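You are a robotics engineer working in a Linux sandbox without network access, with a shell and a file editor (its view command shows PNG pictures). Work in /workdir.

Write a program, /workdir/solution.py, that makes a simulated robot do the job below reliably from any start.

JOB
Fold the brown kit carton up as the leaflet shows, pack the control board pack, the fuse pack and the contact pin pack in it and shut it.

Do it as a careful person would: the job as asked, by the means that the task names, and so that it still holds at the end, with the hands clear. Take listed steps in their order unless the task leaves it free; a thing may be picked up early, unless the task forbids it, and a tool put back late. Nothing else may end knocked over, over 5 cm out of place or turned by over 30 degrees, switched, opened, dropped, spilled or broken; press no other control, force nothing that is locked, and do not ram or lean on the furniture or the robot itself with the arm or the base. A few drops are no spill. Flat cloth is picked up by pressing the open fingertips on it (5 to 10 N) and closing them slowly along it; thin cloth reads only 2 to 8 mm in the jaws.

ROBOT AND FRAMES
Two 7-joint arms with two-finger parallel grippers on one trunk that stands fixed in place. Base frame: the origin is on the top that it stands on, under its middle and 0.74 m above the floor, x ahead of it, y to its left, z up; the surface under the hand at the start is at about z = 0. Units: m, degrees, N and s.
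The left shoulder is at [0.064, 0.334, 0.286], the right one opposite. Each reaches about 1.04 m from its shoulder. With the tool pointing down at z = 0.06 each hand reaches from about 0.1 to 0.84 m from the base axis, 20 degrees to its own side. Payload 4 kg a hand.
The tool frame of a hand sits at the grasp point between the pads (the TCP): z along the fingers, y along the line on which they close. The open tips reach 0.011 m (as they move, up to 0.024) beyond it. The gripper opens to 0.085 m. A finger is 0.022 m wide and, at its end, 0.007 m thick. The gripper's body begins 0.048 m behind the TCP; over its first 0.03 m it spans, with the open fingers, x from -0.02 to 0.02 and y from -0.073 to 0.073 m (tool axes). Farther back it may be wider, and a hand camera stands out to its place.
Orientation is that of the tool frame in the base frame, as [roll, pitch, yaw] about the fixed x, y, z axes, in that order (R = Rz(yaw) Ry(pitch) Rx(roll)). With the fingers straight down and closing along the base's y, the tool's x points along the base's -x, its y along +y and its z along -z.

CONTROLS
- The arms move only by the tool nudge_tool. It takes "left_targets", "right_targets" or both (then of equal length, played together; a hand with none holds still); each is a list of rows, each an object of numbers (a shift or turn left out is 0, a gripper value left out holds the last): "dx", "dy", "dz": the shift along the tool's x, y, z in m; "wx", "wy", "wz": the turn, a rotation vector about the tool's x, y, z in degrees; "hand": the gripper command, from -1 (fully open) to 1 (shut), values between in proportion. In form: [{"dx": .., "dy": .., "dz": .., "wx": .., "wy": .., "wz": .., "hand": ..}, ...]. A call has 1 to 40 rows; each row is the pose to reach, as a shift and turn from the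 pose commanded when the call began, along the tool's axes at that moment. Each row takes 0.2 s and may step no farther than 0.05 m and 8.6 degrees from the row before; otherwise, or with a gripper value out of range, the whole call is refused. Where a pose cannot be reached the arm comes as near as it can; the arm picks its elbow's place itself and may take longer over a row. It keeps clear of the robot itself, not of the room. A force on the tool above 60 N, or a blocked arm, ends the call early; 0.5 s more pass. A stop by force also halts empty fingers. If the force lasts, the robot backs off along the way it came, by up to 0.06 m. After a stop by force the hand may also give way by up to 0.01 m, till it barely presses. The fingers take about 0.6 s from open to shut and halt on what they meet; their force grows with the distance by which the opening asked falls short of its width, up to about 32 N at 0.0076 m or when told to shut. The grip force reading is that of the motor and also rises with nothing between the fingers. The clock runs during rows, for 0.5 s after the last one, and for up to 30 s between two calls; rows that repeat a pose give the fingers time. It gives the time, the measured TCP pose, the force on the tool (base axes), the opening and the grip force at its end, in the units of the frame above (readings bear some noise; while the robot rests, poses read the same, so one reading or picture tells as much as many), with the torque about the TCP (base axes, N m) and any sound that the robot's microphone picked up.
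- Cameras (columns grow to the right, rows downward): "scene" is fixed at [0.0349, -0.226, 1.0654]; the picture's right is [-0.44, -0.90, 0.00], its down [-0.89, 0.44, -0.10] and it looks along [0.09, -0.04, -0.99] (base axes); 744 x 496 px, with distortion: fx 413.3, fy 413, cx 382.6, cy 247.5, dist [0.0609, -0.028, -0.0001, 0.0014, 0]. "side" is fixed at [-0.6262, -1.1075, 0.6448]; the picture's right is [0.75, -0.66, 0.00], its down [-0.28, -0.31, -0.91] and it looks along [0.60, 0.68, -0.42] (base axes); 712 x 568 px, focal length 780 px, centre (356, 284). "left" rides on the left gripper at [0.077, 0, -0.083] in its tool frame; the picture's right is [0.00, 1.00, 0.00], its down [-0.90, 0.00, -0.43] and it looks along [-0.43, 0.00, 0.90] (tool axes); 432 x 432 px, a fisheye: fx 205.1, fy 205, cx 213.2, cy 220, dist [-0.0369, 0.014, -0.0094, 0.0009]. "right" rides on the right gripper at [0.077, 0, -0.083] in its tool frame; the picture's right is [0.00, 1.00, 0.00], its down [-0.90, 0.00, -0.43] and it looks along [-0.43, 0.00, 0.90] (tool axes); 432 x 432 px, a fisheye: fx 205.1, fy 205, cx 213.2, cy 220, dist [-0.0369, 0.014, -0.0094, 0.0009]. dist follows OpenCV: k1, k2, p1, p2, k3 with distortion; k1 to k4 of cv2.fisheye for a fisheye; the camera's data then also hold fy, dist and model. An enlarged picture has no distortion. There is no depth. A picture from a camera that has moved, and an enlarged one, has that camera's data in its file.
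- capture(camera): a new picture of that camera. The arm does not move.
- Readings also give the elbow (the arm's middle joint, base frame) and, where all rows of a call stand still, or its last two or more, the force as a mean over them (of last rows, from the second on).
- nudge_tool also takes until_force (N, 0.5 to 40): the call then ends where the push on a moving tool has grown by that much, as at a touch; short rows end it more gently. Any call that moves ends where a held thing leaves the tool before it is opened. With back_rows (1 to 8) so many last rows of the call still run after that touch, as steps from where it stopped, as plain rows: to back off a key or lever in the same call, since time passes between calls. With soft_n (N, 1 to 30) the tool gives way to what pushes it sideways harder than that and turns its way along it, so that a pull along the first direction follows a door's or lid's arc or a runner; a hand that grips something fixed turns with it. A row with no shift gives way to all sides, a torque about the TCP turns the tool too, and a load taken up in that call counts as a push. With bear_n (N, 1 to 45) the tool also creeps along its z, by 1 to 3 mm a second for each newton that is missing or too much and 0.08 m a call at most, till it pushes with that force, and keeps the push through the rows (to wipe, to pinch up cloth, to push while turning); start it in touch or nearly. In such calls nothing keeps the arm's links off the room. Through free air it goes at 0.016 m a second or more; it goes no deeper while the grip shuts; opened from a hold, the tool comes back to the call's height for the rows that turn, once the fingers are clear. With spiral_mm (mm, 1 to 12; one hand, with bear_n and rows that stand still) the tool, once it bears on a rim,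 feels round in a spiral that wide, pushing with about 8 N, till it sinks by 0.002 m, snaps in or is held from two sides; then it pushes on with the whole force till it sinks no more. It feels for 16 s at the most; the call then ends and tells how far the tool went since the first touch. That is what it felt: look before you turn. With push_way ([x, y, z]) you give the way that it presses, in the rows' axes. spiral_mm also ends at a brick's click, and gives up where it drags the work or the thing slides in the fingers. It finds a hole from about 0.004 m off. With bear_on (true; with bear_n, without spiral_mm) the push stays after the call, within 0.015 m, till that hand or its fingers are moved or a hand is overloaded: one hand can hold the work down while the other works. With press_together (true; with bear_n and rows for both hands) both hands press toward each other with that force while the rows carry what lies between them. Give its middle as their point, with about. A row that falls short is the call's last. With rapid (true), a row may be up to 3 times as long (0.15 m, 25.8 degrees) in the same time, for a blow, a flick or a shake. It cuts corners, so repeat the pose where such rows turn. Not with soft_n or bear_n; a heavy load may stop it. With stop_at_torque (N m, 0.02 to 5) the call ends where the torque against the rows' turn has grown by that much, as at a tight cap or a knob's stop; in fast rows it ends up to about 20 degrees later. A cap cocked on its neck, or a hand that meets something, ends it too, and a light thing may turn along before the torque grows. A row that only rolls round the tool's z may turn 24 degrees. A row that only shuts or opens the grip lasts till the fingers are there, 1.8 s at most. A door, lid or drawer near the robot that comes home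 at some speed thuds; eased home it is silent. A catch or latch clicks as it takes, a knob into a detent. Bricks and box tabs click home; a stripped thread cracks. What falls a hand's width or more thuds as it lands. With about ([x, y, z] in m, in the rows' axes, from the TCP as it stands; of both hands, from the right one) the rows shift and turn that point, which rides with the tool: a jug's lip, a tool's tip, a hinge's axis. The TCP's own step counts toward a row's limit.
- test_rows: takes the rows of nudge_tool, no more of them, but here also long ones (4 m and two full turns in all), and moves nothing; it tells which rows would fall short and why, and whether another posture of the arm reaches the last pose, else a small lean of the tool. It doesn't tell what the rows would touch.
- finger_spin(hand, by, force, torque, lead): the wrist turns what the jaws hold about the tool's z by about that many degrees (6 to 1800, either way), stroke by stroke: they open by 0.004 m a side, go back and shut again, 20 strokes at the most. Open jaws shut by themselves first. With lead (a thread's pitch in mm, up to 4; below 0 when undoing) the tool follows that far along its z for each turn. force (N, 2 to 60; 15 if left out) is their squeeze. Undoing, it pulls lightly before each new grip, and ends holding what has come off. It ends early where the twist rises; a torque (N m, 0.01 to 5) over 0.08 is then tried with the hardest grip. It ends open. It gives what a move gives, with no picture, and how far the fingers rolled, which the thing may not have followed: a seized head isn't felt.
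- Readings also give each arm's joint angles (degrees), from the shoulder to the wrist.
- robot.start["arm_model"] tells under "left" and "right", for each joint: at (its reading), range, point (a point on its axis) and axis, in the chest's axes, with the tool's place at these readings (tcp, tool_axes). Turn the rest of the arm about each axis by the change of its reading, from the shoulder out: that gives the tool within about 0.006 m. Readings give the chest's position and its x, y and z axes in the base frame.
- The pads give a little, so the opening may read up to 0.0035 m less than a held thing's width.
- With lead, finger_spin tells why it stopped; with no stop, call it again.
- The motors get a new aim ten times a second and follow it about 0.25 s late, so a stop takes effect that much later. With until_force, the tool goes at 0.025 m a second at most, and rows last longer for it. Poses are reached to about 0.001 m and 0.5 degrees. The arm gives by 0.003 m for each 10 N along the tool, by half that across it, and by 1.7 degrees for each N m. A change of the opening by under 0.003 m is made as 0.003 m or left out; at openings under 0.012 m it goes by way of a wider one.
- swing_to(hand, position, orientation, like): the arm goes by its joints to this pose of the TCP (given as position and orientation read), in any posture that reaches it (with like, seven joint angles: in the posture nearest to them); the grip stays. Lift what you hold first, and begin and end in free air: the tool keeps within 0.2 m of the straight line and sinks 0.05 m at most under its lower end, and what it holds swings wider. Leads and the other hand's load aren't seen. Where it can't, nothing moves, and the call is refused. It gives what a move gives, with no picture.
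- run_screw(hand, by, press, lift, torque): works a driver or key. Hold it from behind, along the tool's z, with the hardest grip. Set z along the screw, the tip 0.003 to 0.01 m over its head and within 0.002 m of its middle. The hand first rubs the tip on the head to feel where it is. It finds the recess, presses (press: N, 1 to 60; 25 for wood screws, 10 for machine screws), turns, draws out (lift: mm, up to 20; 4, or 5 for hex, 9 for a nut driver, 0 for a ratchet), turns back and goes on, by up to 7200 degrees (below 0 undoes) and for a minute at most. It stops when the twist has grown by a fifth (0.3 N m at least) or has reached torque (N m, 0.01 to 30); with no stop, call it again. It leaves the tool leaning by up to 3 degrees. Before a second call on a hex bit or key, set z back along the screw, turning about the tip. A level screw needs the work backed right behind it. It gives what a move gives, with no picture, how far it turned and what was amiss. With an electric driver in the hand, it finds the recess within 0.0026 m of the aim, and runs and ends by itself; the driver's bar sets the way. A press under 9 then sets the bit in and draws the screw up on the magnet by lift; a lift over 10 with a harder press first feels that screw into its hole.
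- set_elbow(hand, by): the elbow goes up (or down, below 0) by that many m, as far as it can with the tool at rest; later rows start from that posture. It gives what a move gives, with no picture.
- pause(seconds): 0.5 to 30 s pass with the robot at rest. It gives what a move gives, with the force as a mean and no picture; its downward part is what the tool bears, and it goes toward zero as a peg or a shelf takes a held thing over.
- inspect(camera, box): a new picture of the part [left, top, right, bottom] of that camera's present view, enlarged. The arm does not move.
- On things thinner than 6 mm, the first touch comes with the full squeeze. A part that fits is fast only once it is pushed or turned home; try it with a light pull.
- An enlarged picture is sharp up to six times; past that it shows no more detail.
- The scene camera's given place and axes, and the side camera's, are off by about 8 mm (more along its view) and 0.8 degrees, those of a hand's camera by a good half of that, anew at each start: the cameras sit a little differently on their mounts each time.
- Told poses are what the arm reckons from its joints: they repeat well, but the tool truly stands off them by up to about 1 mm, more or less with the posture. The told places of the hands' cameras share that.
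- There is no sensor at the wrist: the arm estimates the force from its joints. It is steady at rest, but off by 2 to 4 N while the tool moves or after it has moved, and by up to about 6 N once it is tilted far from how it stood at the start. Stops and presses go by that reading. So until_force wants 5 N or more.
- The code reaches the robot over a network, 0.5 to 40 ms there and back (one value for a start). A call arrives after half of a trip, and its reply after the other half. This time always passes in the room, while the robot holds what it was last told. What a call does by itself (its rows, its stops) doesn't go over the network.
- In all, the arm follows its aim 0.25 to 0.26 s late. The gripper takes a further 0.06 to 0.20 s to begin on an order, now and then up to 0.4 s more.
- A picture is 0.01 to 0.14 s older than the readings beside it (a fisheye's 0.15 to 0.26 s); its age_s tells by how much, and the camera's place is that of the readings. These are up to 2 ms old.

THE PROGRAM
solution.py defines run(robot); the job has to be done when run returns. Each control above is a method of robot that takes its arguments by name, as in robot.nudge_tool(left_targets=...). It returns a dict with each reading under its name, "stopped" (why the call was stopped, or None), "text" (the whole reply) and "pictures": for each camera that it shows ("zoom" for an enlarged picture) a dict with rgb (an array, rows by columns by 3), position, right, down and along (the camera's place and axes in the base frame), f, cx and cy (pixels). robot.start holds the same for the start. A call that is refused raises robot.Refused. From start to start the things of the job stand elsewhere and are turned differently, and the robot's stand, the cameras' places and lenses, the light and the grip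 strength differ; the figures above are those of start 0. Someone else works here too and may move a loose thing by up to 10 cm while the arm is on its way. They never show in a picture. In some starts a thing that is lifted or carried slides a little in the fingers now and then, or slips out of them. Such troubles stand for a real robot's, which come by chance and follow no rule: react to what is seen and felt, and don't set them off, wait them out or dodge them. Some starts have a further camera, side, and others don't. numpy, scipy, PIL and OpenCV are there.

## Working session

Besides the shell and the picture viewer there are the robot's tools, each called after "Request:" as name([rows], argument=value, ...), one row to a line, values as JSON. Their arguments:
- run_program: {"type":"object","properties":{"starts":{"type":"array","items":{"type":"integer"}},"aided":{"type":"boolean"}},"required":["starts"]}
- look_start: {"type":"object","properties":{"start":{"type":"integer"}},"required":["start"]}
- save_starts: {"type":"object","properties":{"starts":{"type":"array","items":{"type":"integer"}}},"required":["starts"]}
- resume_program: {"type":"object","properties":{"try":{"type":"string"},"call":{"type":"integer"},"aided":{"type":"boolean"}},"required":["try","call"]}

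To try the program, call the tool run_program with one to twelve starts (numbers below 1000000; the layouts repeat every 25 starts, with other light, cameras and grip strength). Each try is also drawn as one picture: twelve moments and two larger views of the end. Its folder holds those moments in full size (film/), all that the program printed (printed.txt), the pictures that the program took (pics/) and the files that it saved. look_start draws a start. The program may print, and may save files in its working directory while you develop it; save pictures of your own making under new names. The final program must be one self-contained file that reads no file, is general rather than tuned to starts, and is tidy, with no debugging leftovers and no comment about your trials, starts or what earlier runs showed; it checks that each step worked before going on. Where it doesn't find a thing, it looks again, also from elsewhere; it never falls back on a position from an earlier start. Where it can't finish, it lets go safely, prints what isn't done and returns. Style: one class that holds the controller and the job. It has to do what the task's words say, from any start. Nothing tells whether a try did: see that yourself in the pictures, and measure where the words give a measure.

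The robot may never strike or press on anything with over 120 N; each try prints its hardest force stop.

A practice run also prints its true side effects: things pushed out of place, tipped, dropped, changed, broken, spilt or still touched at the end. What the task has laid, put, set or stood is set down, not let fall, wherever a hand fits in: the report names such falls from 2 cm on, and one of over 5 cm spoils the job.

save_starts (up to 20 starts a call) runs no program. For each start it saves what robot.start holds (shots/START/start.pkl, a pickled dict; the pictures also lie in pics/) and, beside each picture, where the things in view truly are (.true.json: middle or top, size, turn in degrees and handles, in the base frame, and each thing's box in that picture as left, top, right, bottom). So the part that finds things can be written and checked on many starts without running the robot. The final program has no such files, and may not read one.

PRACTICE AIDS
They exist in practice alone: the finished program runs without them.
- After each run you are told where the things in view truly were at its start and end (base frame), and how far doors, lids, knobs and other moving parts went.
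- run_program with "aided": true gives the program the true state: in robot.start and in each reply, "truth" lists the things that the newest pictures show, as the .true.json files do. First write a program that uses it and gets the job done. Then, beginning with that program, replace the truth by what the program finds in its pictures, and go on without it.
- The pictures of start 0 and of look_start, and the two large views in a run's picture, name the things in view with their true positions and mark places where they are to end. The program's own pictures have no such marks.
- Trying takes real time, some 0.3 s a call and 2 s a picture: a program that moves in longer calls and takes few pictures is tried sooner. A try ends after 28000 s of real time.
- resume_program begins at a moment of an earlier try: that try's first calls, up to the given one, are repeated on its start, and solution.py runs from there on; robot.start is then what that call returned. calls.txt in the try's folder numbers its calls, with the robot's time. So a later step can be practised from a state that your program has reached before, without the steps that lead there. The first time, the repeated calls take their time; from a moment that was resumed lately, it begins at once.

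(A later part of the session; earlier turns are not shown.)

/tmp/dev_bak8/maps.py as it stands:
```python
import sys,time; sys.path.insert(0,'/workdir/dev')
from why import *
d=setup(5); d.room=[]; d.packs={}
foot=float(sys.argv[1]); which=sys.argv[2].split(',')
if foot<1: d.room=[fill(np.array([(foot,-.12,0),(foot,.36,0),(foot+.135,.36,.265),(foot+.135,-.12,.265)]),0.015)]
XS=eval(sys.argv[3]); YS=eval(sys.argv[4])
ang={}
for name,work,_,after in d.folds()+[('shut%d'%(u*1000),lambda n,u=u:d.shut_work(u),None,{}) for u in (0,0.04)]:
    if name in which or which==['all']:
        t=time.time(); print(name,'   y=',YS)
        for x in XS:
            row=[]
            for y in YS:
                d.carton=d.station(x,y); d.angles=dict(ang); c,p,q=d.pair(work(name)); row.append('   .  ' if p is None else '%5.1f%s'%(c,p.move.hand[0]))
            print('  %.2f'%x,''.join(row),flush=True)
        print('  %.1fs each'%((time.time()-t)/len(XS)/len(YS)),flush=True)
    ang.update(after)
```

```bash
cd /workdir/dev; cat p2_vision.py | head -c 29500
```

```text
    # ------------------------------------------------------------------ pictures

    def view_of(self, camera, picture):
        """Sorts a picture's pixels by colour, once the camera's cast, which the table shows, is taken out."""
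        red, green, blue = cv2.split(cv2.GaussianBlur(picture["rgb"].astype(np.float32), (0, 0), 0.6) + 4)
        reddish, bluish = np.log(red / green), np.log(blue / green)
        table = (reddish < -0.17) & (np.abs(bluish) < 0.2) & (green > 45)
        if table.sum() > 3000:
            table &= reddish < np.sort(reddish[table])[1500] + 0.17
            self.casts[camera] = (np.median(reddish[table]) + 0.38, np.median(bluish[table]) - 0.02, np.median(green[table]))
        to_red, to_blue, light = self.casts.get(camera, (0.0, 0.0, 115.0))
        reddish, bluish = reddish - to_red, bluish - to_blue
        kinds = np.select(
            [green < 0.22 * light, (reddish > 0.14) & (bluish > -0.06), (reddish < -0.25) & (bluish < -0.17),
             (reddish < -0.12) & (bluish > 0.19), reddish < np.where(green > 0.4 * light, -0.2, -0.3), ((reddish > 0.06) | (red > 245)) & (bluish < -0.19),
             (np.abs(reddish) < 0.12) & (np.abs(bluish) < 0.16) & (green > 1.1 * light)],
            [UNKNOWN, PINK, GREEN, BLUE, TABLE, BROWN, WHITE], UNKNOWN).astype(np.uint8)
        pose = frame(np.column_stack([picture[axis] for axis in ("right", "down", "along")]), picture["position"])
        lens = {key: picture[key] for key in ("f", "fy", "cx", "cy", "dist", "model") if key in picture}
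        view = View(camera, pose, lens, picture["rgb"].astype(np.float32), kinds)
        balls = np.concatenate([self.mounts, *(np.column_stack([self.balls_now(hand), RADII]) for hand in HANDS)])
        offsets, robot = balls[:, :3] - pose[:3, 3], np.zeros_like(kinds)
        for pixel, depth, radius in zip(self.pixels(view, balls[:, :3]), offsets @ pose[:3, 2], balls[:, 3]):
            if depth > 0.12:
                cv2.circle(robot, np.clip(pixel, -2000, 2000).astype(int), int(lens["f"] * (radius + 0.02) / depth), 1, -1)
        kinds[(kinds == WHITE) & (robot > 0)] = BY_ARM
        return view

    def look(self, *cameras):
        """Pictures are older than the readings, so the arms first come to rest."""
        self.note(self.robot.pause(seconds=0.5))
        return [self.view_of(camera, self.robot.capture(camera=camera)["pictures"][camera]) for camera in cameras]

    def pixels(self, view, points, error=None):
        """Where points show in a view, given how far its camera sits off its told pose."""
        error = self.camera_errors[view.camera] if error is None else error
        axes = view.pose[:3, :3] @ Rotation.from_rotvec(error[3:]).as_matrix()
        local = (points - apply(view.pose, error[:3])) @ axes
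        lens, k = view.lens, view.lens.get("dist", (0,) * 5)
        if lens.get("model") == "fisheye":
            radius = np.hypot(local[..., :1], local[..., 1:2]) + 1e-9
            angle = np.arctan2(radius, local[..., 2:])
            flat = local[..., :2] / radius * angle * np.polyval([*k[::-1], 1], np.minimum(angle, 1.15) ** 2)
        else:
            flat = local[..., :2] / np.maximum(local[..., 2:], 0.01)
            square = np.minimum((flat ** 2).sum(-1, keepdims=True), 1.5)
            skew = np.array([k[3], k[2]])
            flat = flat * (np.polyval([k[4], k[1], k[0], 1], square) + 2 * (flat @ skew)[..., None]) + square * skew
        return flat * (lens["f"], lens.get("fy", lens["f"])) + (lens["cx"], lens["cy"])

    def kinds_at(self, view, points):
        return sample(view.kinds, self.pixels(view, points))

    def search(self, views, probes, seeds, yaws, pitch):
        """Places a thing on the table. A probe is some of its points and what each kind of pixel counts there.

        Starts at the seeds, `pitch` apart, with all the yaws. Gives the best pose and its score per point and view.
        """
        points = np.concatenate([probe for probe, _ in probes])
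        gains = np.array([[gain.get(kind, 0) for kind in KINDS] for probe, gain in probes for _ in probe], np.float32)
        tries = np.array([(x, y, yaw) for (x, y) in seeds[:, :2] for yaw in yaws])
        steps = np.array(list(product((0, -1, 1), repeat=3))) * (pitch, pitch, yaws[1] - yaws[0])
        for finer in range(6):
            stride = 1 + int(len(tries) * len(points) // 600000)
            some, angles = np.arange(0, len(points), stride), np.radians(tries[:, 2:])
            x, y, z = points[some].T
            placed = np.stack(np.broadcast_arrays(tries[:, :1] + np.cos(angles) * x - np.sin(angles) * y,
                                                  tries[:, 1:2] + np.sin(angles) * x + np.cos(angles) * y, z), -1)
            scores = np.mean([gains[some, self.kinds_at(view, placed)].mean(1) for view in views], axis=0)
            best = tries[np.argsort(-scores)[:6 if finer else 20]]
            tries = (best[:, None] + steps / 2 ** (finer + 1)).reshape(-1, 3)
        return on_table(*best[0]), scores.max()

    def seeds(self, views, kind, height, pitch, least=0.02):
        """Places on the table, `pitch` apart, round which at least this share of a view is of the kind."""
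        stride = int(round(pitch / CELL))
        seen = np.max([self.kinds_at(view, MAP + height * UP) == kind for view in views], axis=0)
        share = cv2.blur(seen.astype(np.float32), (4 * stride + 1,) * 2)
        return MAP[::stride, ::stride][share[::stride, ::stride] > least]

    # ------------------------------------------------------------------ finding things

    def find_carton(self, views, turned=180):
        """Looks all over the table for the carton, as it is folded now and turned by so much at most. Tells whether it is in view."""
        upright, angles = frame(self.carton[:3, :3], CARD / 2 * UP), self.angles
        probes = [(self.carton_points(upright)[::3], {BROWN: 1, TABLE: -1.5})]
        seeds, found = self.seeds(views, BROWN, 0.02, 0.02, 0.15), [(15, self.carton)]
        for first in range(-turned, turned, 60) if len(seeds) else ():
            self.carton = self.search(views, probes, seeds, np.arange(first, first + 60, 10), 0.02)[0] @ upright
            agreeing = self.fit(views, (0.02, 0.01, 0.005), {})
            self.angles = angles
            found.append((agreeing / (1 + 10 * self.mismatch(views)), self.carton))
        best = max(found, key=lambda pair: pair[0])
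        self.carton = best[1]
        return best is not found[0]

    def find_pack(self, name, views):
        """Looks for a white label in a border of the pack's colour. Tells whether it is in view."""
        kind, (length, width, height) = PACKS[name][:2]
        ground = {TABLE: -1, BROWN: -1}
        probes = [(border(rectangle(length - 0.004, width - 0.004, height), 0.003), {kind: 1.5, **ground}),
                  (border(rectangle(0.74 * length, 0.72 * width, height), 0.003), {WHITE: 1, BY_ARM: 1, kind: 0.3, **ground}),
                  (border(rectangle(length + 0.005, width + 0.005, height), 0.004), {TABLE: 0.5, BROWN: 0.5, WHITE: -0.5})]
        best = (None, 0.45, None)
        for view in views:
            seeds = self.seeds([view], kind, height, 0.01, 0.04)
            if len(seeds):
                found = self.search([view], probes, seeds, np.arange(0, 180, 20), 0.01)
                best = max(best, (*found, view), key=lambda entry: entry[1])
        pose, _, view = best
        if pose is None:
            return False
        pose[2, 3] = CARD * self.in_carton(pose)
        pose = self.centre_on_label(view, pose, length, width, height)
        self.packs[name] = shifted(pose, 0, 0, 180 * (abs(turn_between(self.packs.get(name, pose), pose)) > 90))
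        return True

    def in_carton(self, pose):
        return (np.abs(apply(np.linalg.inv(self.carton), pose[:3, 3])[:2]) < (0.09, 0.075)).all()

    def centre_on_label(self, view, pose, length, width, height):
        """Shifts a pack's pose to where its label stands out most from its border."""
        rings = [border(rectangle(0.88 * length + more, 0.84 * width + more, height), 0.002) for more in (-0.003, 0.003)]
        for pitch in (0.003, 0.0012, 0.0005):
            poses = [shifted(pose, pitch * x, pitch * y, 800 * pitch * yaw) for x, y, yaw in product(range(-3, 4), range(-3, 4), (0, -1, 1))]
            label, rim = (sample(view.colours, self.pixels(view, np.array([apply(one, ring) for one in poses]))).min(-1).mean(1) for ring in rings)
            pose = poses[(label - rim).argmax()] if (label - rim).max() > 12 else pose
        return pose

    def seek_pack(self, name):
        """Looks for a pack from above, then with the arms out of the way, then from near by all over the table."""
        found = self.find_pack(name, self.look("scene"))
        if not found:
            self.clear_view()
            found = self.find_pack(name, self.look(*self.camera_errors))
        for y, x in product((0, 0.3, -0.3, 0.55, -0.55), (0.25, 0.0)):
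            found = found or self.find_pack(name, self.look_from(HANDS, np.array([x, y, 0]), range(0, 360, 45), 0.25))
        if not found:
            raise Stuck(f"the {name} is not to be seen")
        self.update_obstacles()

    def find_leaflet(self, views, seeds, yaw):
        """The leaflet is white with brown drawings. Gives its pose, near one of the seeds and this yaw, and a score."""
        views = [view._replace(kinds=view.kinds * ~cv2.dilate(self.cover(view, self.carton, self.angles)[0], None, iterations=4).astype(bool))
                 for view in views]

        def probes(margin):
            inner, outer = (LEAFLET + way * margin * np.sign(LEAFLET.mean(0) - LEAFLET) * (0.5, 1, 1) for way in (1, -1))
            outer[:2] = LEAFLET[:2] + margin * np.array([(-1, -1, 0), (-1, 1, 0)])
            return [(fill(LEAFLET, 0.05), {WHITE: 0.6, BROWN: 2, TABLE: -2}), (border(outer, 0.02), {TABLE: 2, WHITE: -1}),
                    (border(inner, 0.02), {WHITE: 1, BY_ARM: 0.5, BROWN: -1, TABLE: -2})]

        pose, score = self.search(views, probes(0.012), seeds, yaw + np.arange(-40, 41, 10), 0.03)
        return self.search(views, probes(0.003), pose[None, :3, 3], turn_between(np.eye(4), pose) + np.array([-4, 0, 4]), 0.016)[0], score

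    def track_leaflet(self, last):
        """Looks for the leaflet between where it should be and where it was last seen."""
        front = apply(self.leaflet, (-0.05, 0, 0))
        views = self.look_from(HANDS, front, range(0, 360, 45), 0.33) + self.look("scene")
        seeds = np.array([apply(pose, (x, y, 0)) for pose in poses_between(self.leaflet, last, 5) for x, y in product((-0.03, 0, 0.03), repeat=2)])
        self.leaflet = self.find_leaflet(views, seeds, turn_between(np.eye(4), self.leaflet))[0]
        self.update_obstacles()

    def map_table(self, views):
        """Finds the table, the leaflet on it, which faces the carton, and the wall behind that.

        Where the table is not seen bare and nothing known lies on it, it is taken to bear something low.
        """
        bare = np.zeros(MAP.shape[:2], bool)
        for view in views:
            near = np.linalg.norm(MAP[..., :2] - view.pose[:2, 3], axis=-1) < 2.2 * view.pose[2, 3]
            bare |= (distance_in(distance_in(near & (self.kinds_at(view, MAP) == TABLE)) < 0.012) < 0.012)
        corners = np.round(cv2.boxPoints(cv2.minAreaRect(np.argwhere(bare)[:, ::-1].astype(np.float32)))).astype(np.int32)
        self.inland = distance_in(cv2.fillConvexPoly(np.zeros(bare.shape, np.uint8), corners, 1))

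        places, scenes = MAP[::6, ::6][self.inland[::6, ::6] > 0.02], [view for view in views if view.camera == "scene"]
        sides = [(places[(way * (places - self.carton[:3, 3])[:, 0] > 0.08) & (self.inland[cells(places + (0.12 * way, 0, 0))] > 0)], 90 - 90 * way)
                 for way in (1, -1)]
        rough = max((self.find_leaflet(scenes, *side) for side in sides if len(side[0])), key=lambda found: found[1])[0]
        self.leaflet = self.leaflet_home = self.find_leaflet(views, rough[None, :3, 3], turn_between(np.eye(4), rough))[0]
        corners, base = MAP[0, 0] + CELL * np.pad(corners[:, ::-1], ((0, 0), (0, 1))), apply(self.leaflet, LEAFLET_BASE)
        back = max(unit(corners - np.roll(corners, 1, axis=0)), key=lambda way: way @ self.leaflet[:3, 0])
        self.wall = (back, (np.concatenate([corners, base]) @ back).max())

        known = distance_to(np.concatenate([self.carton_points(), base, *(self.pack_points(name) for name in self.packs)])) < 0.025
        taken = distance_in(distance_in(~bare & ~known & (self.inland > 0.01)) < 0.012) < 0.012
        self.open = np.minimum(distance_in(~taken), distance_to(base))
        self.clutter = MAP[::2, ::2][(taken & (MAP[..., 0] > 0.14))[::2, ::2]] + 0.02 * UP
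        self.update_obstacles()

    # ------------------------------------------------------------------ following the carton

    def cover(self, view, pose, angles):
        """The pixels that the carton covers in a view; and there the outlines of each panel's two faces."""
        faces = np.array([-UP, UP])[:, None] * CARD / 2
        points = np.concatenate([apply(pose @ panel_pose(name, angles), outline + faces) for name, outline in OUTLINES.items()], axis=1)
        outlines = np.split(self.pixels(view, points), np.cumsum([len(outline) for outline in OUTLINES.values()])[:-1], axis=1)
        covered = np.zeros(view.kinds.shape, np.uint8)
        for face in (face for both in outlines for face in both):
            cv2.fillPoly(covered, [np.round(16 * np.clip(face, -2000, 2000)).astype(np.int32)], 1, shift=4)
        return covered, outlines

    def mismatch(self, views, angles=None):
        """Table seen where the carton should be and card that sticks out beyond it, as a share of the card seen on it."""
        right = wrong = 0.0
        for view in views:
            covered = self.cover(view, self.carton, angles or self.angles)[0]
            count, patches = cv2.connectedComponents((view.kinds == BROWN).astype(np.uint8))
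            on_carton = np.bincount(patches[covered > 0], minlength=count)
            on_carton[0] = 0
            beside = cv2.dilate(covered, None, iterations=25) > cv2.dilate(covered, None, iterations=2)
            table = cv2.erode(covered & (view.kinds == TABLE), None)
            weight = 1 / (covered.sum() + 3000)
            right += weight * on_carton.sum()
            wrong += weight * (table.sum() + (on_carton[patches[beside]] > 20).sum())
        return (wrong + 0.001) / (right + 0.001)

    def edges(self, view, pose, angles, reach):
        """Pairs points of the carton's silhouette with the nearest change from card to background within `reach` m.

        For each: its panel's number, its place in the blank, the way outward in the picture and the pixel of the change.
        """
        covered, outlines = self.cover(view, pose, angles)
        runs = np.concatenate([np.roll(both[0], -1, axis=0) - np.roll(both[0], 1, axis=0) for both in outlines])
        straight = np.concatenate([np.linalg.norm(np.diff(unit(np.diff([np.roll(outline, k, axis=0) for k in (-1, 0, 1)], axis=0)), axis=0)[0],
                                                  axis=1) < 0.05 for outline in OUTLINES.values()])
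        usable = np.tile(straight & (np.linalg.norm(runs, axis=1) > 1.5), 2)
        normal = unit(np.concatenate([runs, -runs])[usable, ::-1] * (1, -1))
        panel = np.tile(np.repeat(np.arange(len(outlines)), [both.shape[1] for both in outlines]), 2)[usable]
        place = np.tile(np.concatenate(list(OUTLINES.values())), (2, 1))[usable]
        lower, upper = np.tile(np.concatenate(outlines, axis=1), (1, 2, 1))[:, usable]
        face = np.sign(((upper - lower) * normal).sum(1))[:, None]
        pixel, place = np.where(face > 0, upper, lower), place + face * CARD / 2 * UP
        outer = ~sample(covered, pixel[:, None] + np.array([1.6, 3, 5])[:, None] * normal[:, None]).any(1)
        if not outer.any():
            return panel[:0], place[:0], normal[:0], pixel[:0]
        panel, place, normal, pixel = panel[outer], place[outer], normal[outer], pixel[outer]
        along = np.arange(-36, 36.1, 0.5)
        kinds = sample(view.kinds, pixel[:, None] + along[:, None] * normal[:, None])
        card, ground = kinds == BROWN, (kinds == TABLE) | (kinds == WHITE)
        scale = view.lens["f"] / np.linalg.norm(apply(pose, place * (1, 0.5, 1)) - view.pose[:3, 3], axis=1)
        good = (card & np.roll(card, 4, axis=1) & ~np.roll(card, -1, axis=1) & np.roll(ground, -6, axis=1) & np.roll(ground, -9, axis=1)
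                & (np.abs(along) < np.clip(reach * scale + 1, 2, 29)[:, None]))
        found = good.any(1)
        panel, place, normal = panel[found], place[found], normal[found]
        pixel = pixel[found] + (along[np.where(good[found], np.abs(along), np.inf).argmin(1), None] + 0.5) * normal
        for _ in range(2 * found.any()):
            colours = sample(view.colours, pixel[:, None] + np.linspace(-3, 3, 13)[:, None] * normal[:, None])
            inside, outside = unit(colours[:, :2].mean(1) + 1), colours[:, -2:].mean(1)
            apart_from_card = outside - inside * (outside * inside).sum(1, keepdims=True)
            share = np.einsum("nkc,nc->nk", colours[:, 2:-2], apart_from_card) / ((apart_from_card ** 2).sum(1, keepdims=True) + 1)
            pixel = pixel + 4.5 * np.clip(0.5 - share.mean(1, keepdims=True), -0.4, 0.4) * normal
        return panel, place, normal, pixel

    def fit(self, views, reaches, doubts, calibrate=False):
        """Adjusts the carton's pose and angles, and if asked the cameras' errors, to the edges in these views.

        `doubts` tells by how many degrees an angle may be off. Gives how many edge points agree.
        """
        cameras = list(self.camera_errors) if calibrate else []
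        spread = np.r_[0.02, 0.02, 6, [doubts.get(name, 2.5 if abs(self.angles.get(name, 0)) > 5 else 0.5) for name in PANELS],
                       [0.005, 0.005, 0.007, 0.011, 0.011, 0.011] * len(cameras)]

        def unpack(values):
            values = values * spread
            angles = {name: self.angles.get(name, 0) + change for name, change in zip(PANELS, values[3:])}
            errors = {camera: self.camera_errors[camera] + change for camera, change in zip(cameras, values[3 + len(PANELS):].reshape(-1, 6))}
            return shifted(self.carton, *values[:3]), angles, errors

        def misses(values):
            pose, angles, errors = unpack(values)
            poses = np.array([pose @ panel_pose(name, angles) for name in PANELS])
            return np.concatenate([((self.pixels(view, np.einsum("nij,nj->ni", poses[panel, :3, :3], place) + poses[panel, :3, 3],
                                                 errors.get(view.camera)) - pixel) * normal).sum(1)
                                   for view, (panel, place, normal, pixel) in zip(views, pairs)])

        values, told = np.zeros(len(spread)), dict(self.camera_errors)
        for reach in reaches:
            pose, angles, errors = unpack(values)
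            self.camera_errors = {**told, **errors}
            pairs = [self.edges(view, pose, angles, reach) for view in views]
            self.camera_errors = told
            miss = misses(values)
            effect = np.column_stack([(misses(values + 0.01 * step) - miss) / 0.01 for step in np.eye(len(values))])
            change = np.zeros(len(values))
            for _ in range(8):
                weight = 0.25 / (1 + ((miss + effect @ change) / max(0.7, 200 * reach)) ** 2)
                change = -np.linalg.solve(effect.T @ (weight[:, None] * effect) + np.eye(len(values)), effect.T @ (weight * miss) + values)
            values = values + change
        agreeing = int((np.abs(misses(values)) < 1.5).sum())
        self.carton, self.angles, errors = unpack(values)
        self.camera_errors = {**told, **errors}
        return agreeing

    def follow(self, views, folded):
        """Brings the carton's pose up to date, with the creases that were just folded. Tells whether the views bear it out."""
        sprung = [{**self.angles, "back": back, "lid": lid, "flap": 55} for back, lid in product(range(25, 90, 12), range(-30, 80, 12))]
        return (self.settle(views, self.angles, folded)
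                or "lid" in folded and self.settle(views, min(sprung, key=partial(self.mismatch, views)), folded))

    def settle(self, views, angles, folded):
        """Fits the carton to the views from this guess of its angles, and keeps the result if it is a good one."""
        before, self.angles = (self.carton, self.angles), angles
        for _ in range(4):
            last = self.carton
            self.fit(views, (0.02, 0.012), {})
            self.angles = angles
            if apart(self.carton, last) < 0.003:
                break
        for name in folded:
            def doubt(angle):
                return self.mismatch(views, {**angles, name: angle}) + abs(angle - angles[name]) / 9000

            self.angles = {**self.angles, name: min([angles[name], *range(-32, max(0, int(angles[name])) + 5, 6)], key=doubt)}
        agreeing = self.fit(views, (0.012, 0.006, 0.003, 0.002), dict.fromkeys(folded, 7))
        if agreeing > 25 and self.mismatch(views) < 0.04:
            return True
        self.carton, self.angles = before
        return False

    def track(self, cameras=HANDS, folded=()):
        """Looks where the carton is now; if these cameras do not show that, with more and from farther away."""
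        views = self.look(*cameras)
        if not self.follow(views, folded):
            views += self.look(*(camera for camera in self.camera_errors if camera not in cameras))
            if not self.follow(views, folded) and not (self.find_carton(views, 60) and self.follow(views, folded)):
                self.clear_view()
                views = self.look(*self.camera_errors)
                if not self.find_carton(views, 60):
                    raise Stuck("the carton is not to be seen")
                if not self.follow(views, folded) and not self.follow(views, [name for name in PANELS if self.angles.get(name, 0) > 5]):
                    raise Stuck("the carton does not look as it should")
        self.update_obstacles()

    # ------------------------------------------------------------------ the first look

    def clear_view(self):
        """Takes both arms out to their sides."""
        self.unpin()
        for hand in HANDS:
            self.park(hand, np.tile([0.3, 0.0, 0.5], (1, len(RADII), 1)))

    def look_from(self, hands, target, yaws, height):
        """Takes a hand's camera to where it looks at the target, and gives what it sees."""
        moves = []
        for hand, yaw, lean, x, y in product(hands, yaws, (0, 18, -18), (-0.06, 0, 0.06, 0.14), (-0.1, 0, 0.1)):
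            closing = turn(UP, yaw)[:, 1]
            step = Step(frame(tool_axes(closing, lean * np.cross(closing, UP)), (target[0] + x, target[1] + y, height)), self.aim[hand].width)
            eye, way = apply(step.pose, (0.077, 0, -0.083)), step.pose[:3, :3] @ (-0.2, 0, 1)
            moves.append(Move(hand, [step], (np.linalg.norm(eye - way * eye[2] / way[2] - target) / 0.1) ** 2, None))
        for plan in self.lone_plans(moves, -0.015)[:2]:
            self.make_way(plan)
            if self.travel(plan.move.hand, plan.joints[0]):
                return self.look(plan.move.hand)
        return []

    def calibrate(self):
        """The flat blank, seen from all round, tells how each camera sits. Gives the views; none if the blank was moved."""
        scene = self.look("scene")
        if not self.find_carton(scene):
            return []
        by_scene, close = self.carton, []
        for hand in HANDS:
            for yaw, height in ((0, 0.13), (90, 0.2), (180, 0.13), (270, 0.2)):
                close += self.look_from([hand], self.at(0, 0.04), (yaw, yaw - 25, yaw + 25), height)
        self.clear_view()
        scene += self.look("scene")
        self.fit(scene[1:], (0.02, 0.008, 0.004), {})
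        if np.abs(self.carton - by_scene)[:3, 3].max() > 0.004 or self.mismatch(scene) > 0.15 or not self.find_carton(close):
            return []
        self.camera_errors["scene"] = self.camera_errors["scene"] + np.r_[(self.carton - by_scene)[:3, 3] @ scene[0].pose[:3, :3], 0, 0, 0]
        self.fit(scene + close, (0.015, 0.008, 0.004, 0.003, 0.002), {}, calibrate=True)
        self.angles = dict.fromkeys(PANELS, 0.0)
        return scene + close if self.mismatch(close) < 0.04 else []

    def survey(self):
        views = [self.view_of("scene", self.robot.start["pictures"]["scene"])]
        self.find_carton(views)
        self.map_table(views)
        self.play({hand: [moved(self.aim[hand], 0.05 * UP)] for hand in HANDS})
        self.clear_view()
        views += self.look("scene")
        self.find_carton(views[1:])
        self.map_table(views)
        for _ in range(3):
            more = self.calibrate()
            if more:
                if self.across[0] < 0:
                    self.carton = self.carton @ np.diag([-1, 1, 1, 1])
                for hand, y in zip(HANDS, (0.4, -0.5)):
                    more += self.look_from([hand], np.array([0.3, y, 0]), range(0, 360, 45), 0.36)
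                for name in PACKS:
                    self.find_pack(name, views + more)
                return self.map_table(views + more)
        raise Stuck("the flat carton is not to be seen")
```

```bash
cd /workdir/dev; cat p2_vision.py | tail -c +29501; cat foot_dev.py; cat maps.py
```

```text
import time as _t, os
from PIL import Image
np.set_printoptions(precision=4,suppress=True,linewidth=200)
_LOG=open('log.txt','w')
def print(*a,end='\n'):
    _LOG.write(' '.join(map(str,a))+end);_LOG.flush()
class Spy:
    def __init__(s,r): s.r=r;s.start=r.start;s.Refused=r.Refused;s.truth={};s.n=0;s.take(r.start);s.verbose=False
    def take(s,r):
        s.fresh={t['name'].replace('brown kit carton ',''):t for t in r.get('truth') or []}; s.truth.update(s.fresh)
    def __getattr__(s,k):
        def f(**a):
            try: r=getattr(s.r,k)(**a)
            except s.Refused as e:
                print('  REFUSED',k,a.get('hand'),str(e)[:160]); raise
            s.n+=1; s.take(r)
            ex=[l for l in r['text'].split('\n') if not l.startswith(('time','left_','right_','chest','left joints','right joints')) and 'of its own' not in l]
            ex=[e for e in ex if e and e!='taken' and 'stops so far' not in e and 'as much as was asked' not in e]
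            if ex: print('  #%d'%s.n,k,[e[:200] for e in ex])
            return r
        return f
class Dev(CartonPacker):
    loud=False; rescue=True; watch=None; show=()
    def __init__(s,robot):
        super().__init__(Spy(robot)); s.pics0=robot.start['pictures']; s.records=[]; s.aided=bool(robot.start.get('truth')); s.c0=_t.process_time()
    def T(s): return '#%d t%.0f c%.0f'%(s.robot.n,s.state['time'],_t.process_time()-s.c0)
    def local(s,p): return np.round(apply(np.linalg.inv(s.carton),p)*1000+(0,0,1.5),1)
    def play(s,paths,pace=0.02,**o):
        ok=super().play(paths,pace,**o)
        if s.loud==2:
            s.robot.capture(camera='scene'); s.seen=dict(s.robot.fresh); pose,ang=s.true_state()
            if pose is not None: print('   w',[round(ang.get(x,999)) for x in('back','lid','flap')],s.local(pose[:3,3])[:2],'%.1f'%turn_between(s.carton,pose),end=' ')
        if s.loud or not ok and not o:
            for h in paths: print('  '+s.T(),h[0],'tip',s.local(tip_of(s.measured(h))),'lag',np.round(s.carton[:3,:3].T@s.lag(h)*1000,1),'F',np.round(s.carton[:3,:3].T@s.state[h+'_force'],0),'w',s.state[h+'_grip_width'],'' if ok else 'SHORT')
        return ok
    def names(s,side):
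        far='right' if side>0 else 'left'; near='left' if side>0 else 'right'
        m={'front':'front wall','rim':'wall top','inner':'inner wall','back':'back wall','lid':'lid','flap':'lid flap'}
        for e,t in(('far',far),('near',near)):
            m.update({e+' side':t+' side',e+' front ear':t+' front ear',e+' back ear':t+' back ear',e+' wing':t+' lid wing'})
        return m
    def look(s,*cams):
        out=[]
        for c in cams:
            v=super().look(c)[0]; s.seen.update(s.robot.fresh); out.append(v)
            s.shots.append(dict(n=s.robot.n,camera=c,joints={h:s.state[h+'_joint angles'] for h in HANDS},widths={h:s.aim[h].width for h in HANDS}))
        return out
    seen={}; shots=[]
    def true_state(s):
        seen=s.seen; T=seen.get('brown kit carton')
        if not T: return None,{}
        a=np.radians(T['yaw']); side=1 if np.cos(a)>0 else -1; c=np.array(T['centre'][:2]); src=[(0,0)];dst=[c]
        for n,p in(('front wall',(0,-.0767)),('back wall',(0,.0767)),('right side',(.0916,0)),('left side',(-.0916,0))):
            if n in seen: src.append(p);dst.append(seen[n]['pivot'][:2])
        def res(x):
            R=np.array([[np.cos(x[2]),-np.sin(x[2])],[np.sin(x[2]),np.cos(x[2])]])
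            return np.r_[(np.array(src)@R.T+x[:2]-dst).ravel(),0.1*(x[2]-a)]
        x=least_squares(res,[*c,a]).x; a=x[2]
        return frame(np.column_stack([side*np.array([np.cos(a),np.sin(a),0]),(-np.sin(a),np.cos(a),0),UP]),(*x[:2],CARD/2)),{k:seen[n]['now'] for k,n in s.names(side).items() if n in seen}
    def report(s,what,folded=(),failed=False):
        pose,ang=s.true_state()
        if pose is None: print(s.T(),what,s.carton[:2,3],{k:round(s.angles[k]) for k in folded}); return
        e=np.round((s.carton-pose)[:2,3]*1000,1); y=turn_between(pose,s.carton)
        off={k:(round(s.angles[k]),round(v)) for k,v in ang.items() if k in folded or abs(s.angles[k]-v)>(14 if 'ear' in k or k in('rim','inner') else 5)}
        bad=failed or apart(pose,s.carton)>0.004 or any(abs(a-b)>20 for k,(a,b) in off.items() if k not in('rim','inner'))
        if bad or off or apart(pose,s.carton)>0.0025 or what!='track': print(s.T(),'BADVISION' if bad else '',what,pose[:2,3].round(3),'%.0f'%np.degrees(pose[1,0]),'err',e,'%.1f'%y,off or '','shots%d'%len(s.shots) if len(s.shots)>2 else '')
        if bad and s.rescue: s.carton=pose; s.angles={**s.angles,**ang}; s.update_obstacles()
        return pose,ang
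    def track(s,cameras=HANDS,folded=()):
        s.seen={}; s.shots=[]; rec=dict(n=s.robot.n,carton=s.carton,angles=s.angles,folded=list(folded),errors=dict(s.camera_errors),casts=dict(s.casts),shots=s.shots); failed=False; old=s.carton
        try: super().track(cameras,folded)
        except Stuck as e:
            print(s.T(),'TRACK FAILED',e); failed=True
            if not(s.aided and s.rescue): raise
        finally:
            rec['got']=(s.carton,s.angles); rec['truth']=s.true_state(); s.records.append(rec); _p.dump(s.records,open('records.pkl','wb'))
        s.report('moved%.0f'%(1000*apart(old,s.carton)) if apart(old,s.carton)>0.005 else 'track',folded,failed)
    def survey(s):
        try: super().survey()
        except Stuck as e:
            print('SURVEY FAILED',e); raise
        s.report('survey'); len(s.packs)<3 and print('packs',list(s.packs))
        _p.dump({k:getattr(s,k) for k in('wall','inland','open','clutter','leaflet','packs','carton','camera_errors')},open('map.pkl','wb'))
    def find_pack(s,name,views):
        ok=super().find_pack(name,views); t=s.robot.truth.get(name)
        if ok and t and len(views)==1:
            e=(s.packs[name][:2,3]-t['centre'][:2])*1000; y=(turn_between(np.eye(4),s.packs[name])-t['yaw']+90)%180-90
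            if np.abs(e).max()>2.5 or abs(y)>2: print('  pack err',name.split()[-2],views[0].camera,e.round(1),'%.1f'%y)
        if not ok: print(s.T(),'pack not seen',name.split()[-2],[v.camera for v in views][:3])
        return ok
    def track_leaflet(s,last):
        e=s.leaflet; super().track_leaflet(last); t=s.robot.truth.get('leaflet'); f=lambda p:'%s %.1f'%(p[:2,3].round(3),turn_between(np.eye(4),p))
        if t: p=on_table(*t['centre'][:2],t['yaw']+90); t=f(shifted(p,*(-.0965*p[:2,0]),0))+' tilt %s'%t['tilt']
        print(s.T(),'leaflet from',f(last),'aim',f(e),'seen',f(s.leaflet),'true',t)
    def zoom(s,cam,p,half=0.16):
        c=s.pics0.get(cam) or s.pics0['scene']; cam=cam if cam in s.pics0 else 'scene'
        q=(np.array(p)-c['position'])@np.array([c['right'],c['down'],c['along']]).T
        u,v,w=c['cx']+c['f']*q[0]/q[2],c['cy']+c['f']*q[1]/q[2],c['f']*half/q[2]; H,W=c['rgb'].shape[:2]
        s.robot.inspect(camera=cam,box=[int(max(0,u-w)),int(max(0,v-.75*w)),int(min(W-1,u+w)),int(min(H-1,v+.75*w))])
    def route(s,hand,goal,width,direct,ceiling=None):
        r=super().route(hand,goal,width,direct,ceiling)
        if ceiling and (not r and ceiling>.3 or r and os.environ.get('V')): print(s.T(),'low route',ceiling,r and len(r),s.forward(hand,s.joints(hand))[0][:2,3].round(2),s.forward(hand,goal)[0][:2,3].round(2))
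        return r
    def stage(s,plan,pin):
        z=lambda st:' '.join('%.1f'%v for v in s.carton[:3,:2].T@st.pose[:3,2])+' '+'uv'[int(abs(s.lengthwise@st.pose[:3,1])>.7)]
        print(s.T(),'==',s.now,plan.move.hand[0],z(plan.move.steps[0]),'c%.1f'%plan.cost,*(('pin','%.2f,%.2f'%pin.move.tag[:2],z(pin.move.steps[0]),'c%.1f'%pin.cost) if pin else ()))
        return super().stage(plan,pin)
    def do(s,hand,stroke,shift=0.0):
        w=s.watch and s.watch(s,stroke)
        if not w: return super().do(hand,stroke,shift)
        n,names=w; parts=[stroke.steps[k:k+n] for k in range(0,len(stroke.steps),n)]
        for k,p in enumerate(parts):
            super().do(hand,Stroke(p,stroke.pace,stroke.hold if k==len(parts)-1 else 0),shift)
            s.robot.capture(camera=hand); s.seen=dict(s.robot.fresh); ang=s.true_state()[1]
            print('   w',hand[0],s.local(tip_of(s.measured(hand))),'lag',np.round(s.carton[:3,:3].T@s.lag(hand)*1000,1),'F',np.round(s.carton[:3,:3].T@s.state[hand+'_force'],0),'%.0f'%(1000*s.state[hand+'_grip_width']),[round(ang.get(x,999)) for x in names])
    def make(s,fold):
        s.now=fold.name; s.works=fold.works.__name__; super().make(fold); s.save()
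        if fold.name in('near back ear','rim','lid'): s.zoom('side',s.at(0,0,0.03),0.17)
    def shut(s,*a):
        s.loud=2*s.aided
        try: super().shut(*a)
        finally: s.loud=False
    def save(s): _p.dump({k:{h:tuple(v) for h,v in s.aim.items()} if k=='aim' else getattr(s,k) for k in STATE},open('state%d.pkl'%s.robot.n,'wb'))
    def load(s,path):
        for k,v in _p.load(open(path,'rb')).items(): setattr(s,k,{h:Step(*x) for h,x in v.items()} if k=='aim' else v)
        s.pics0={'scene':s.robot.capture(camera='scene')['pictures']['scene']}; s.aided=True; s.update_obstacles()
    def hands_off(s):
        e=_s.exc_info()[1]
        if e: print(s.T(),'TROUBLE',e)
        super().hands_off()
    def station_for(s,fold):
        p=super().station_for(fold); print(s.T(),'station',fold.name,p[:2,3].round(3),'%.0f'%np.degrees(p[1,0]),'here' if p is s.carton else ''); return p
    def set_aside(s,name,swept):
        super().set_aside(name,swept); print(s.T(),'aside',name.split()[-2],s.packs[name][:2,3].round(2))
    def pack(s,name):
        super().pack(name); print(s.T(),'packed',name.split()[-2],(s.packed[name][:2,3]*1000).round(0)); s.save()
STATE=('aim','pinning','carrying','carton','planned','angles','leaflet','leaflet_home','clutter','packs','packed','casts','camera_errors','wall','inland','open')
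import pickle as _p, sys as _s
def run(robot):
    d=Dev(robot)
    try: trial(d)
    except Stuck as e: print('STUCK',e)
    except Exception:
        import traceback; print(traceback.format_exc())
    print(d.T(),'END')
import sys,time; sys.path.insert(0,'/workdir/dev')
from fake import *
i=int(sys.argv[1]); f=Fake(i); f.i=i; d=FakeDev(f); d.survey(); d.set_leaflet_back(); d.clear_view(); d.packs={}
if os.environ.get('NOCLIP'): d.clutter=d.clutter[d.clutter[:,1]<0]
only=eval(sys.argv[2]) if len(sys.argv)>2 else range(99)
for n,fold in enumerate(d.folds()):
    if n in only:
        t=time.time(); here=d.carton; poses,_=d.stations(fold.after); T={}
        for p in poses:
            if p is here: continue
            d.carton=p; c=d.pair(fold)[0]; k=(round(p[0,3],3),round(p[1,3],3)); T[k]=min(T.get(k,(np.inf,'')),(c,' -+'[int(round(p[1,0]*5))]))
        d.carton=here; X=sorted({k[0] for k in T}); Y=sorted({k[1] for k in T})
        print(fold.name.ljust(15)[:15],''.join('%6.3f'%y for y in Y),'%.0fs'%(time.time()-t))
        for x in X: print(' '*9,'%.3f'%x,''.join('      ' if (x,y) not in T else '    . ' if T[x,y][0]>99 else '%5.1f%s'%T[x,y] for y in Y),flush=True)
    d.angles={**d.angles,**fold.after}
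```

```bash
cd /workdir/dev; tail -n 25 ../runs/078_start46/log.txt | cut -c1-220; cat ../runs/078_start46/printed.txt | tail -3; echo; tail -n 14 ../runs/078_start42/log.txt | cut -c1-220;  cat ../runs/078_start42/printed.txt | tail -3; echo; tail -n 30 ../runs/078_start31/log.txt | cut -c1-220
```

```text
#511 t854 c55  track [ 0.258 -0.08 ] 3 err [0.4 0.1] -0.4 {'far wing': (96, 94)} 
#511 t854 c72 station back [0.24  0.165] 0 
#532 t910 c73  moved10 [0.241 0.154] 1 err [0.4 1.6] -0.1 {'far back ear': (84, 67), 'near back ear': (84, 67)} 
#538 t914 c74  track [0.241 0.154] 1 err [0.4 1.5] -0.1 {'far back ear': (84, 67), 'near back ear': (84, 67)} 
#546 t922 c74  track [0.24  0.163] 0 err [0.5 1.2] -0.1 {'far back ear': (83, 67), 'near back ear': (84, 67)} 
#546 t922 c75 == back l 0.0 -0.3 u c1.6 pin -0.04,-0.08 -0.0 0.6 u c0.7
#556 t938 c76  track [0.24  0.163] 0 err [0.5 1.9] -0.2 {'far back ear': (83, 67)} 
#576 t961 c80  track [0.24  0.164] 0 err [ 0.7 -0.4] -0.3 {'far back ear': (83, 67)} shots6
#576 t961 c81 == back l 0.0 -0.3 u c1.5 pin -0.04,-0.08 -0.0 0.6 u c0.8
#584 t977 c82  track [0.24  0.164] 0 err [0.3 1.5] -0.4 {'far back ear': (83, 67)} 
#604 t1000 c86  track [0.241 0.164] 0 err [ 0.5 -0.4] -0.1 {'far back ear': (83, 67)} shots6
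#604 t1000 c87 == back l 0.0 -0.3 u c1.5 pin -0.04,-0.08 -0.0 0.6 u c0.8
#612 t1015 c87  track [0.241 0.164] -0 err [-0.2  1.5] -0.2 {'far back ear': (83, 67)} 
#632 t1038 c90  track [0.241 0.164] -0 err [ 0.5 -0.5] -0.1 {'far back ear': (83, 67)} shots6
#632 t1038 c91 == back l 0.0 -0.3 u c1.5 pin -0.04,-0.08 -0.0 0.6 u c0.8
#640 t1053 c92  track [0.241 0.164] -0 err [0.2 1.4] -0.2 {'far back ear': (83, 67)} 
#660 t1076 c95  track [0.241 0.164] -0 err [ 0.6 -0.4] -0.2 {'far back ear': (83, 67)} shots6
#660 t1076 c97 == back l 0.0 -0.3 u c1.5 pin -0.04,-0.08 -0.0 0.6 u c0.8
#668 t1092 c97  track [0.241 0.164] 0 err [0.3 1.7] -0.4 {'far back ear': (83, 67)} 
#688 t1114 c100  track [0.241 0.165] -0 err [ 0.9 -0.4] -0.1 {'far back ear': (83, 67)} shots6
#688 t1114 c102 == back l 0.0 -0.3 u c1.5 pin -0.04,-0.08 -0.0 0.6 u c0.8
#696 t1130 c102  track [0.241 0.165] -0 err [0.2 1.4] -0.3 {'far back ear': (83, 67)} 
#716 t1152 c105  track [0.241 0.165] 0 err [ 1.  -0.3] -0.2 {'far back ear': (83, 67)} shots6
Stopped, since the carton does not stay in its place. Not done: folding the back, making room to shut the carton, packing the control board pack, packing the fuse pack, packing the contact pin pack, shutting the carton, 
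#717 t1154 c105 END

#427 t714 c48  track [ 0.255 -0.076] 1 err [-0.2 -0.7] -0.1 {'flap': (54, 54)} 
#427 t714 c49 == near wing r -0.1 -0.0 v c0.4 pin 0.05,0.21 -0.5 -0.0 u c0.6
#456 t766 c50  track [ 0.256 -0.076] 1 err [ 0.  -0.4] -0.1 {'near wing': (96, 96)} 
#456 t766 c51 == far wing r 0.1 0.0 v c0.4 pin -0.05,0.18 0.4 0.4 v c2.1
#489 t825 c52  track [ 0.256 -0.076] 1 err [-0.8 -0.3] -0.1 {'far wing': (98, 96)} 
#489 t825 c59 station back [0.24  0.005] 0 
#506 t854 c59  moved5 [0.245 0.003] 1 err [ 0.2 -1.4] -0.1  
#506 t854 c61 == back l 0.0 0.3 u c2.1 pin 0.04,-0.08 -0.2 0.6 u c0.0
#514 t872 c62  track [0.245 0.003] 1 err [-0.6  2.7] 0.1  
#521 t877 c62  track [0.245 0.003] 1 err [0.2 2.9] 0.1  
#532 t894 c62  track [0.245 0.003] 2 err [-0.2  2.9] -0.0 {'back': (40, 38)} 
#558 t932 c64 packed board [-34. -13.]
Stopped, since no hand can set the fuse pack aside. Not done: packing the fuse pack, packing the contact pin pack, shutting the carton, putting the leaflet back.
#559 t934 c65 END

  #905 nudge_tool ['stopped in row 32 (right hand): the force on the tool passed its limit at 65 N (the readings are from after the stop); the commanded pose is now the measured one']
   w [64, 50, 73] [-1.2 -1.4] -0.8   #906 t1437 c122 r tip [  9.5  77.  159.4] lag [0. 0. 0.] F [ 3. -1.  3.] w 0.0795 SHORT
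#906 t1437 c122 TROUBLE a hand was stopped on its way
#911 t1441 c123  track [ 0.238 -0.046] -3 err [ 0.2 -2.1] 0.8 {'lid': (0, 19), 'flap': (58, 72)} 
#911 t1441 c123 == lid r -0.2 -0.3 v c4.8 pin 0.03,-0.08 -0.2 0.6 u c0.0
#931 t1464 c129 TRACK FAILED the carton does not look as it should
#931 t1464 c129 BADVISION moved8 [ 0.238 -0.046] -3 err [-1.3 -9.5] 0.3 {'lid': (0, 17), 'flap': (58, 70)} shots6
#949 t1488 c136 BADVISION moved17 [ 0.238 -0.047] -3 err [ -1.7 -16.8] 0.1 {'front': (70, 90), 'back': (74, 46), 'lid': (-15, 17), 'flap': (58, 70)} shots6
#949 t1488 c138 station lid [0.255 0.035] 0 
#966 t1519 c139  moved15 [0.261 0.043] -1 err [-1.8 -0.7] 0.3  
#981 t1533 c140  moved5 [0.262 0.035] -1 err [-1.9 -0.6] 0.4  
#981 t1533 c140 == lid r -0.2 -0.3 v c3.8 pin 0.03,-0.08 -0.2 0.6 u c0.2
#991 t1547 c141  track [0.262 0.035] -1 err [-1.6 -2.1] 0.3  
#998 t1552 c141  track [0.262 0.035] -1 err [-1.8 -2.6] 0.4  
   w [999, 16, 70] [ 1.8 -2.6] -0.4   #1000 t1554 c141 r tip [ 18.5 268.5  90.6] lag [-0.3 -0.5 -0.1] F [ 1.  0. -0.] w 0.0851 
   w [90, 48, 70] [ 1.7 -2.6] -0.5   #1002 t1561 c141 r tip [ 16.8  36.1 111.5] lag [ 0.1 -0.3  0.6] F [-0.  2.  0.] w 0.0851 
   w [90, 64, 70] [ 1.7 -2.5] -0.6   #1004 t1562 c141 r tip [16.4 19.5 86.3] lag [-0.2 -0.4  0.5] F [-0.  1. -1.] w 0.0851 
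   w [90, 63, 70] [ 1.7 -2.5] -0.6   #1006 t1565 c141 r tip [15.5 41.9 67.1] lag [ 0.2 -0.1  0.6] F [ 0.  2. -2.] w 0.0851 
   w [90, 63, 70] [ 1.7 -2.5] -0.6   #1008 t1566 c141 l tip [  27.9 -117.    68.8] lag [-0.6 -0.1  0.1] F [ 0. -1. -4.] w 0.0 
   w [90, 63, 70] [ 1.6 -1.6] 0.4   #1010 t1567 c141 r tip [15.6 42.1 66.4] lag [ 0.2  0.1 -0.1] F [-1.  2. -1.] w 0.0851 
   w [90, 63, 70] [ 1.6 -1.6] 0.4   #1012 t1569 c141 l tip [ 30.3 -92.2  98.9] lag [ 0.2 -0.3 -0.3] F [-1. -3. -2.] w 0.0 
   w [90, 63, 113] [ 1.6 -1.6] 0.4   #1014 t1572 c141 l tip [ 28.4 -65.6  86. ] lag [-0.1 -0.4 -0. ] F [-1. -6. -3.] w 0.0 
   w [86, 82, 109] [ 2.2 -1.1] -0.2   #1016 t1574 c141 r tip [16.6 40.  52.6] lag [0.3 0.3 0.2] F [ 1.  4. -0.] w 0.0851 
  #1016 t1574 c141 l tip [ 29.  -71.1  56.8] lag [ 0.5 -0.6  0.9] F [ 1. -5. -1.] w 0.0 
   w [86, 82, 92] [ 2.1 -2.1] -0.2   #1018 t1576 c141 l tip [  28.7 -121.3  106. ] lag [ 0.2 -0.8  0.1] F [ 0. -1. -2.] w 0.0 
   w [88, 85, 92] [ 1.6 -3.6] 0.4   #1020 t1578 c141 r tip [16.1 35.7 48. ] lag [-0.5 -0.4  1. ] F [-1.  1.  0.] w 0.0851 
   w [90, 91, 90] [ 2.1 -4.7] 0.2   #1022 t1579 c141 r tip [17.4 32.4 40.1] lag [-0.1 -0.4  1.2] F [-1.  1.  1.] w 0.0851 
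   w [87, 91, 88] [ 2.6 -4.6] 0.4   #1025 t1586 c141 r tip [ 17.3  37.6 127. ] lag [-0.2 -0.2  0.5] F [-0.  1. -2.] w 0.0851 
#1029 t1589 c142  track [0.263 0.042] -0 err [-1.  -1.2] 0.2 {'back': (89, 87), 'lid': (89, 91), 'flap': (91, 88)} 
#1031 t1590 c142 END
```

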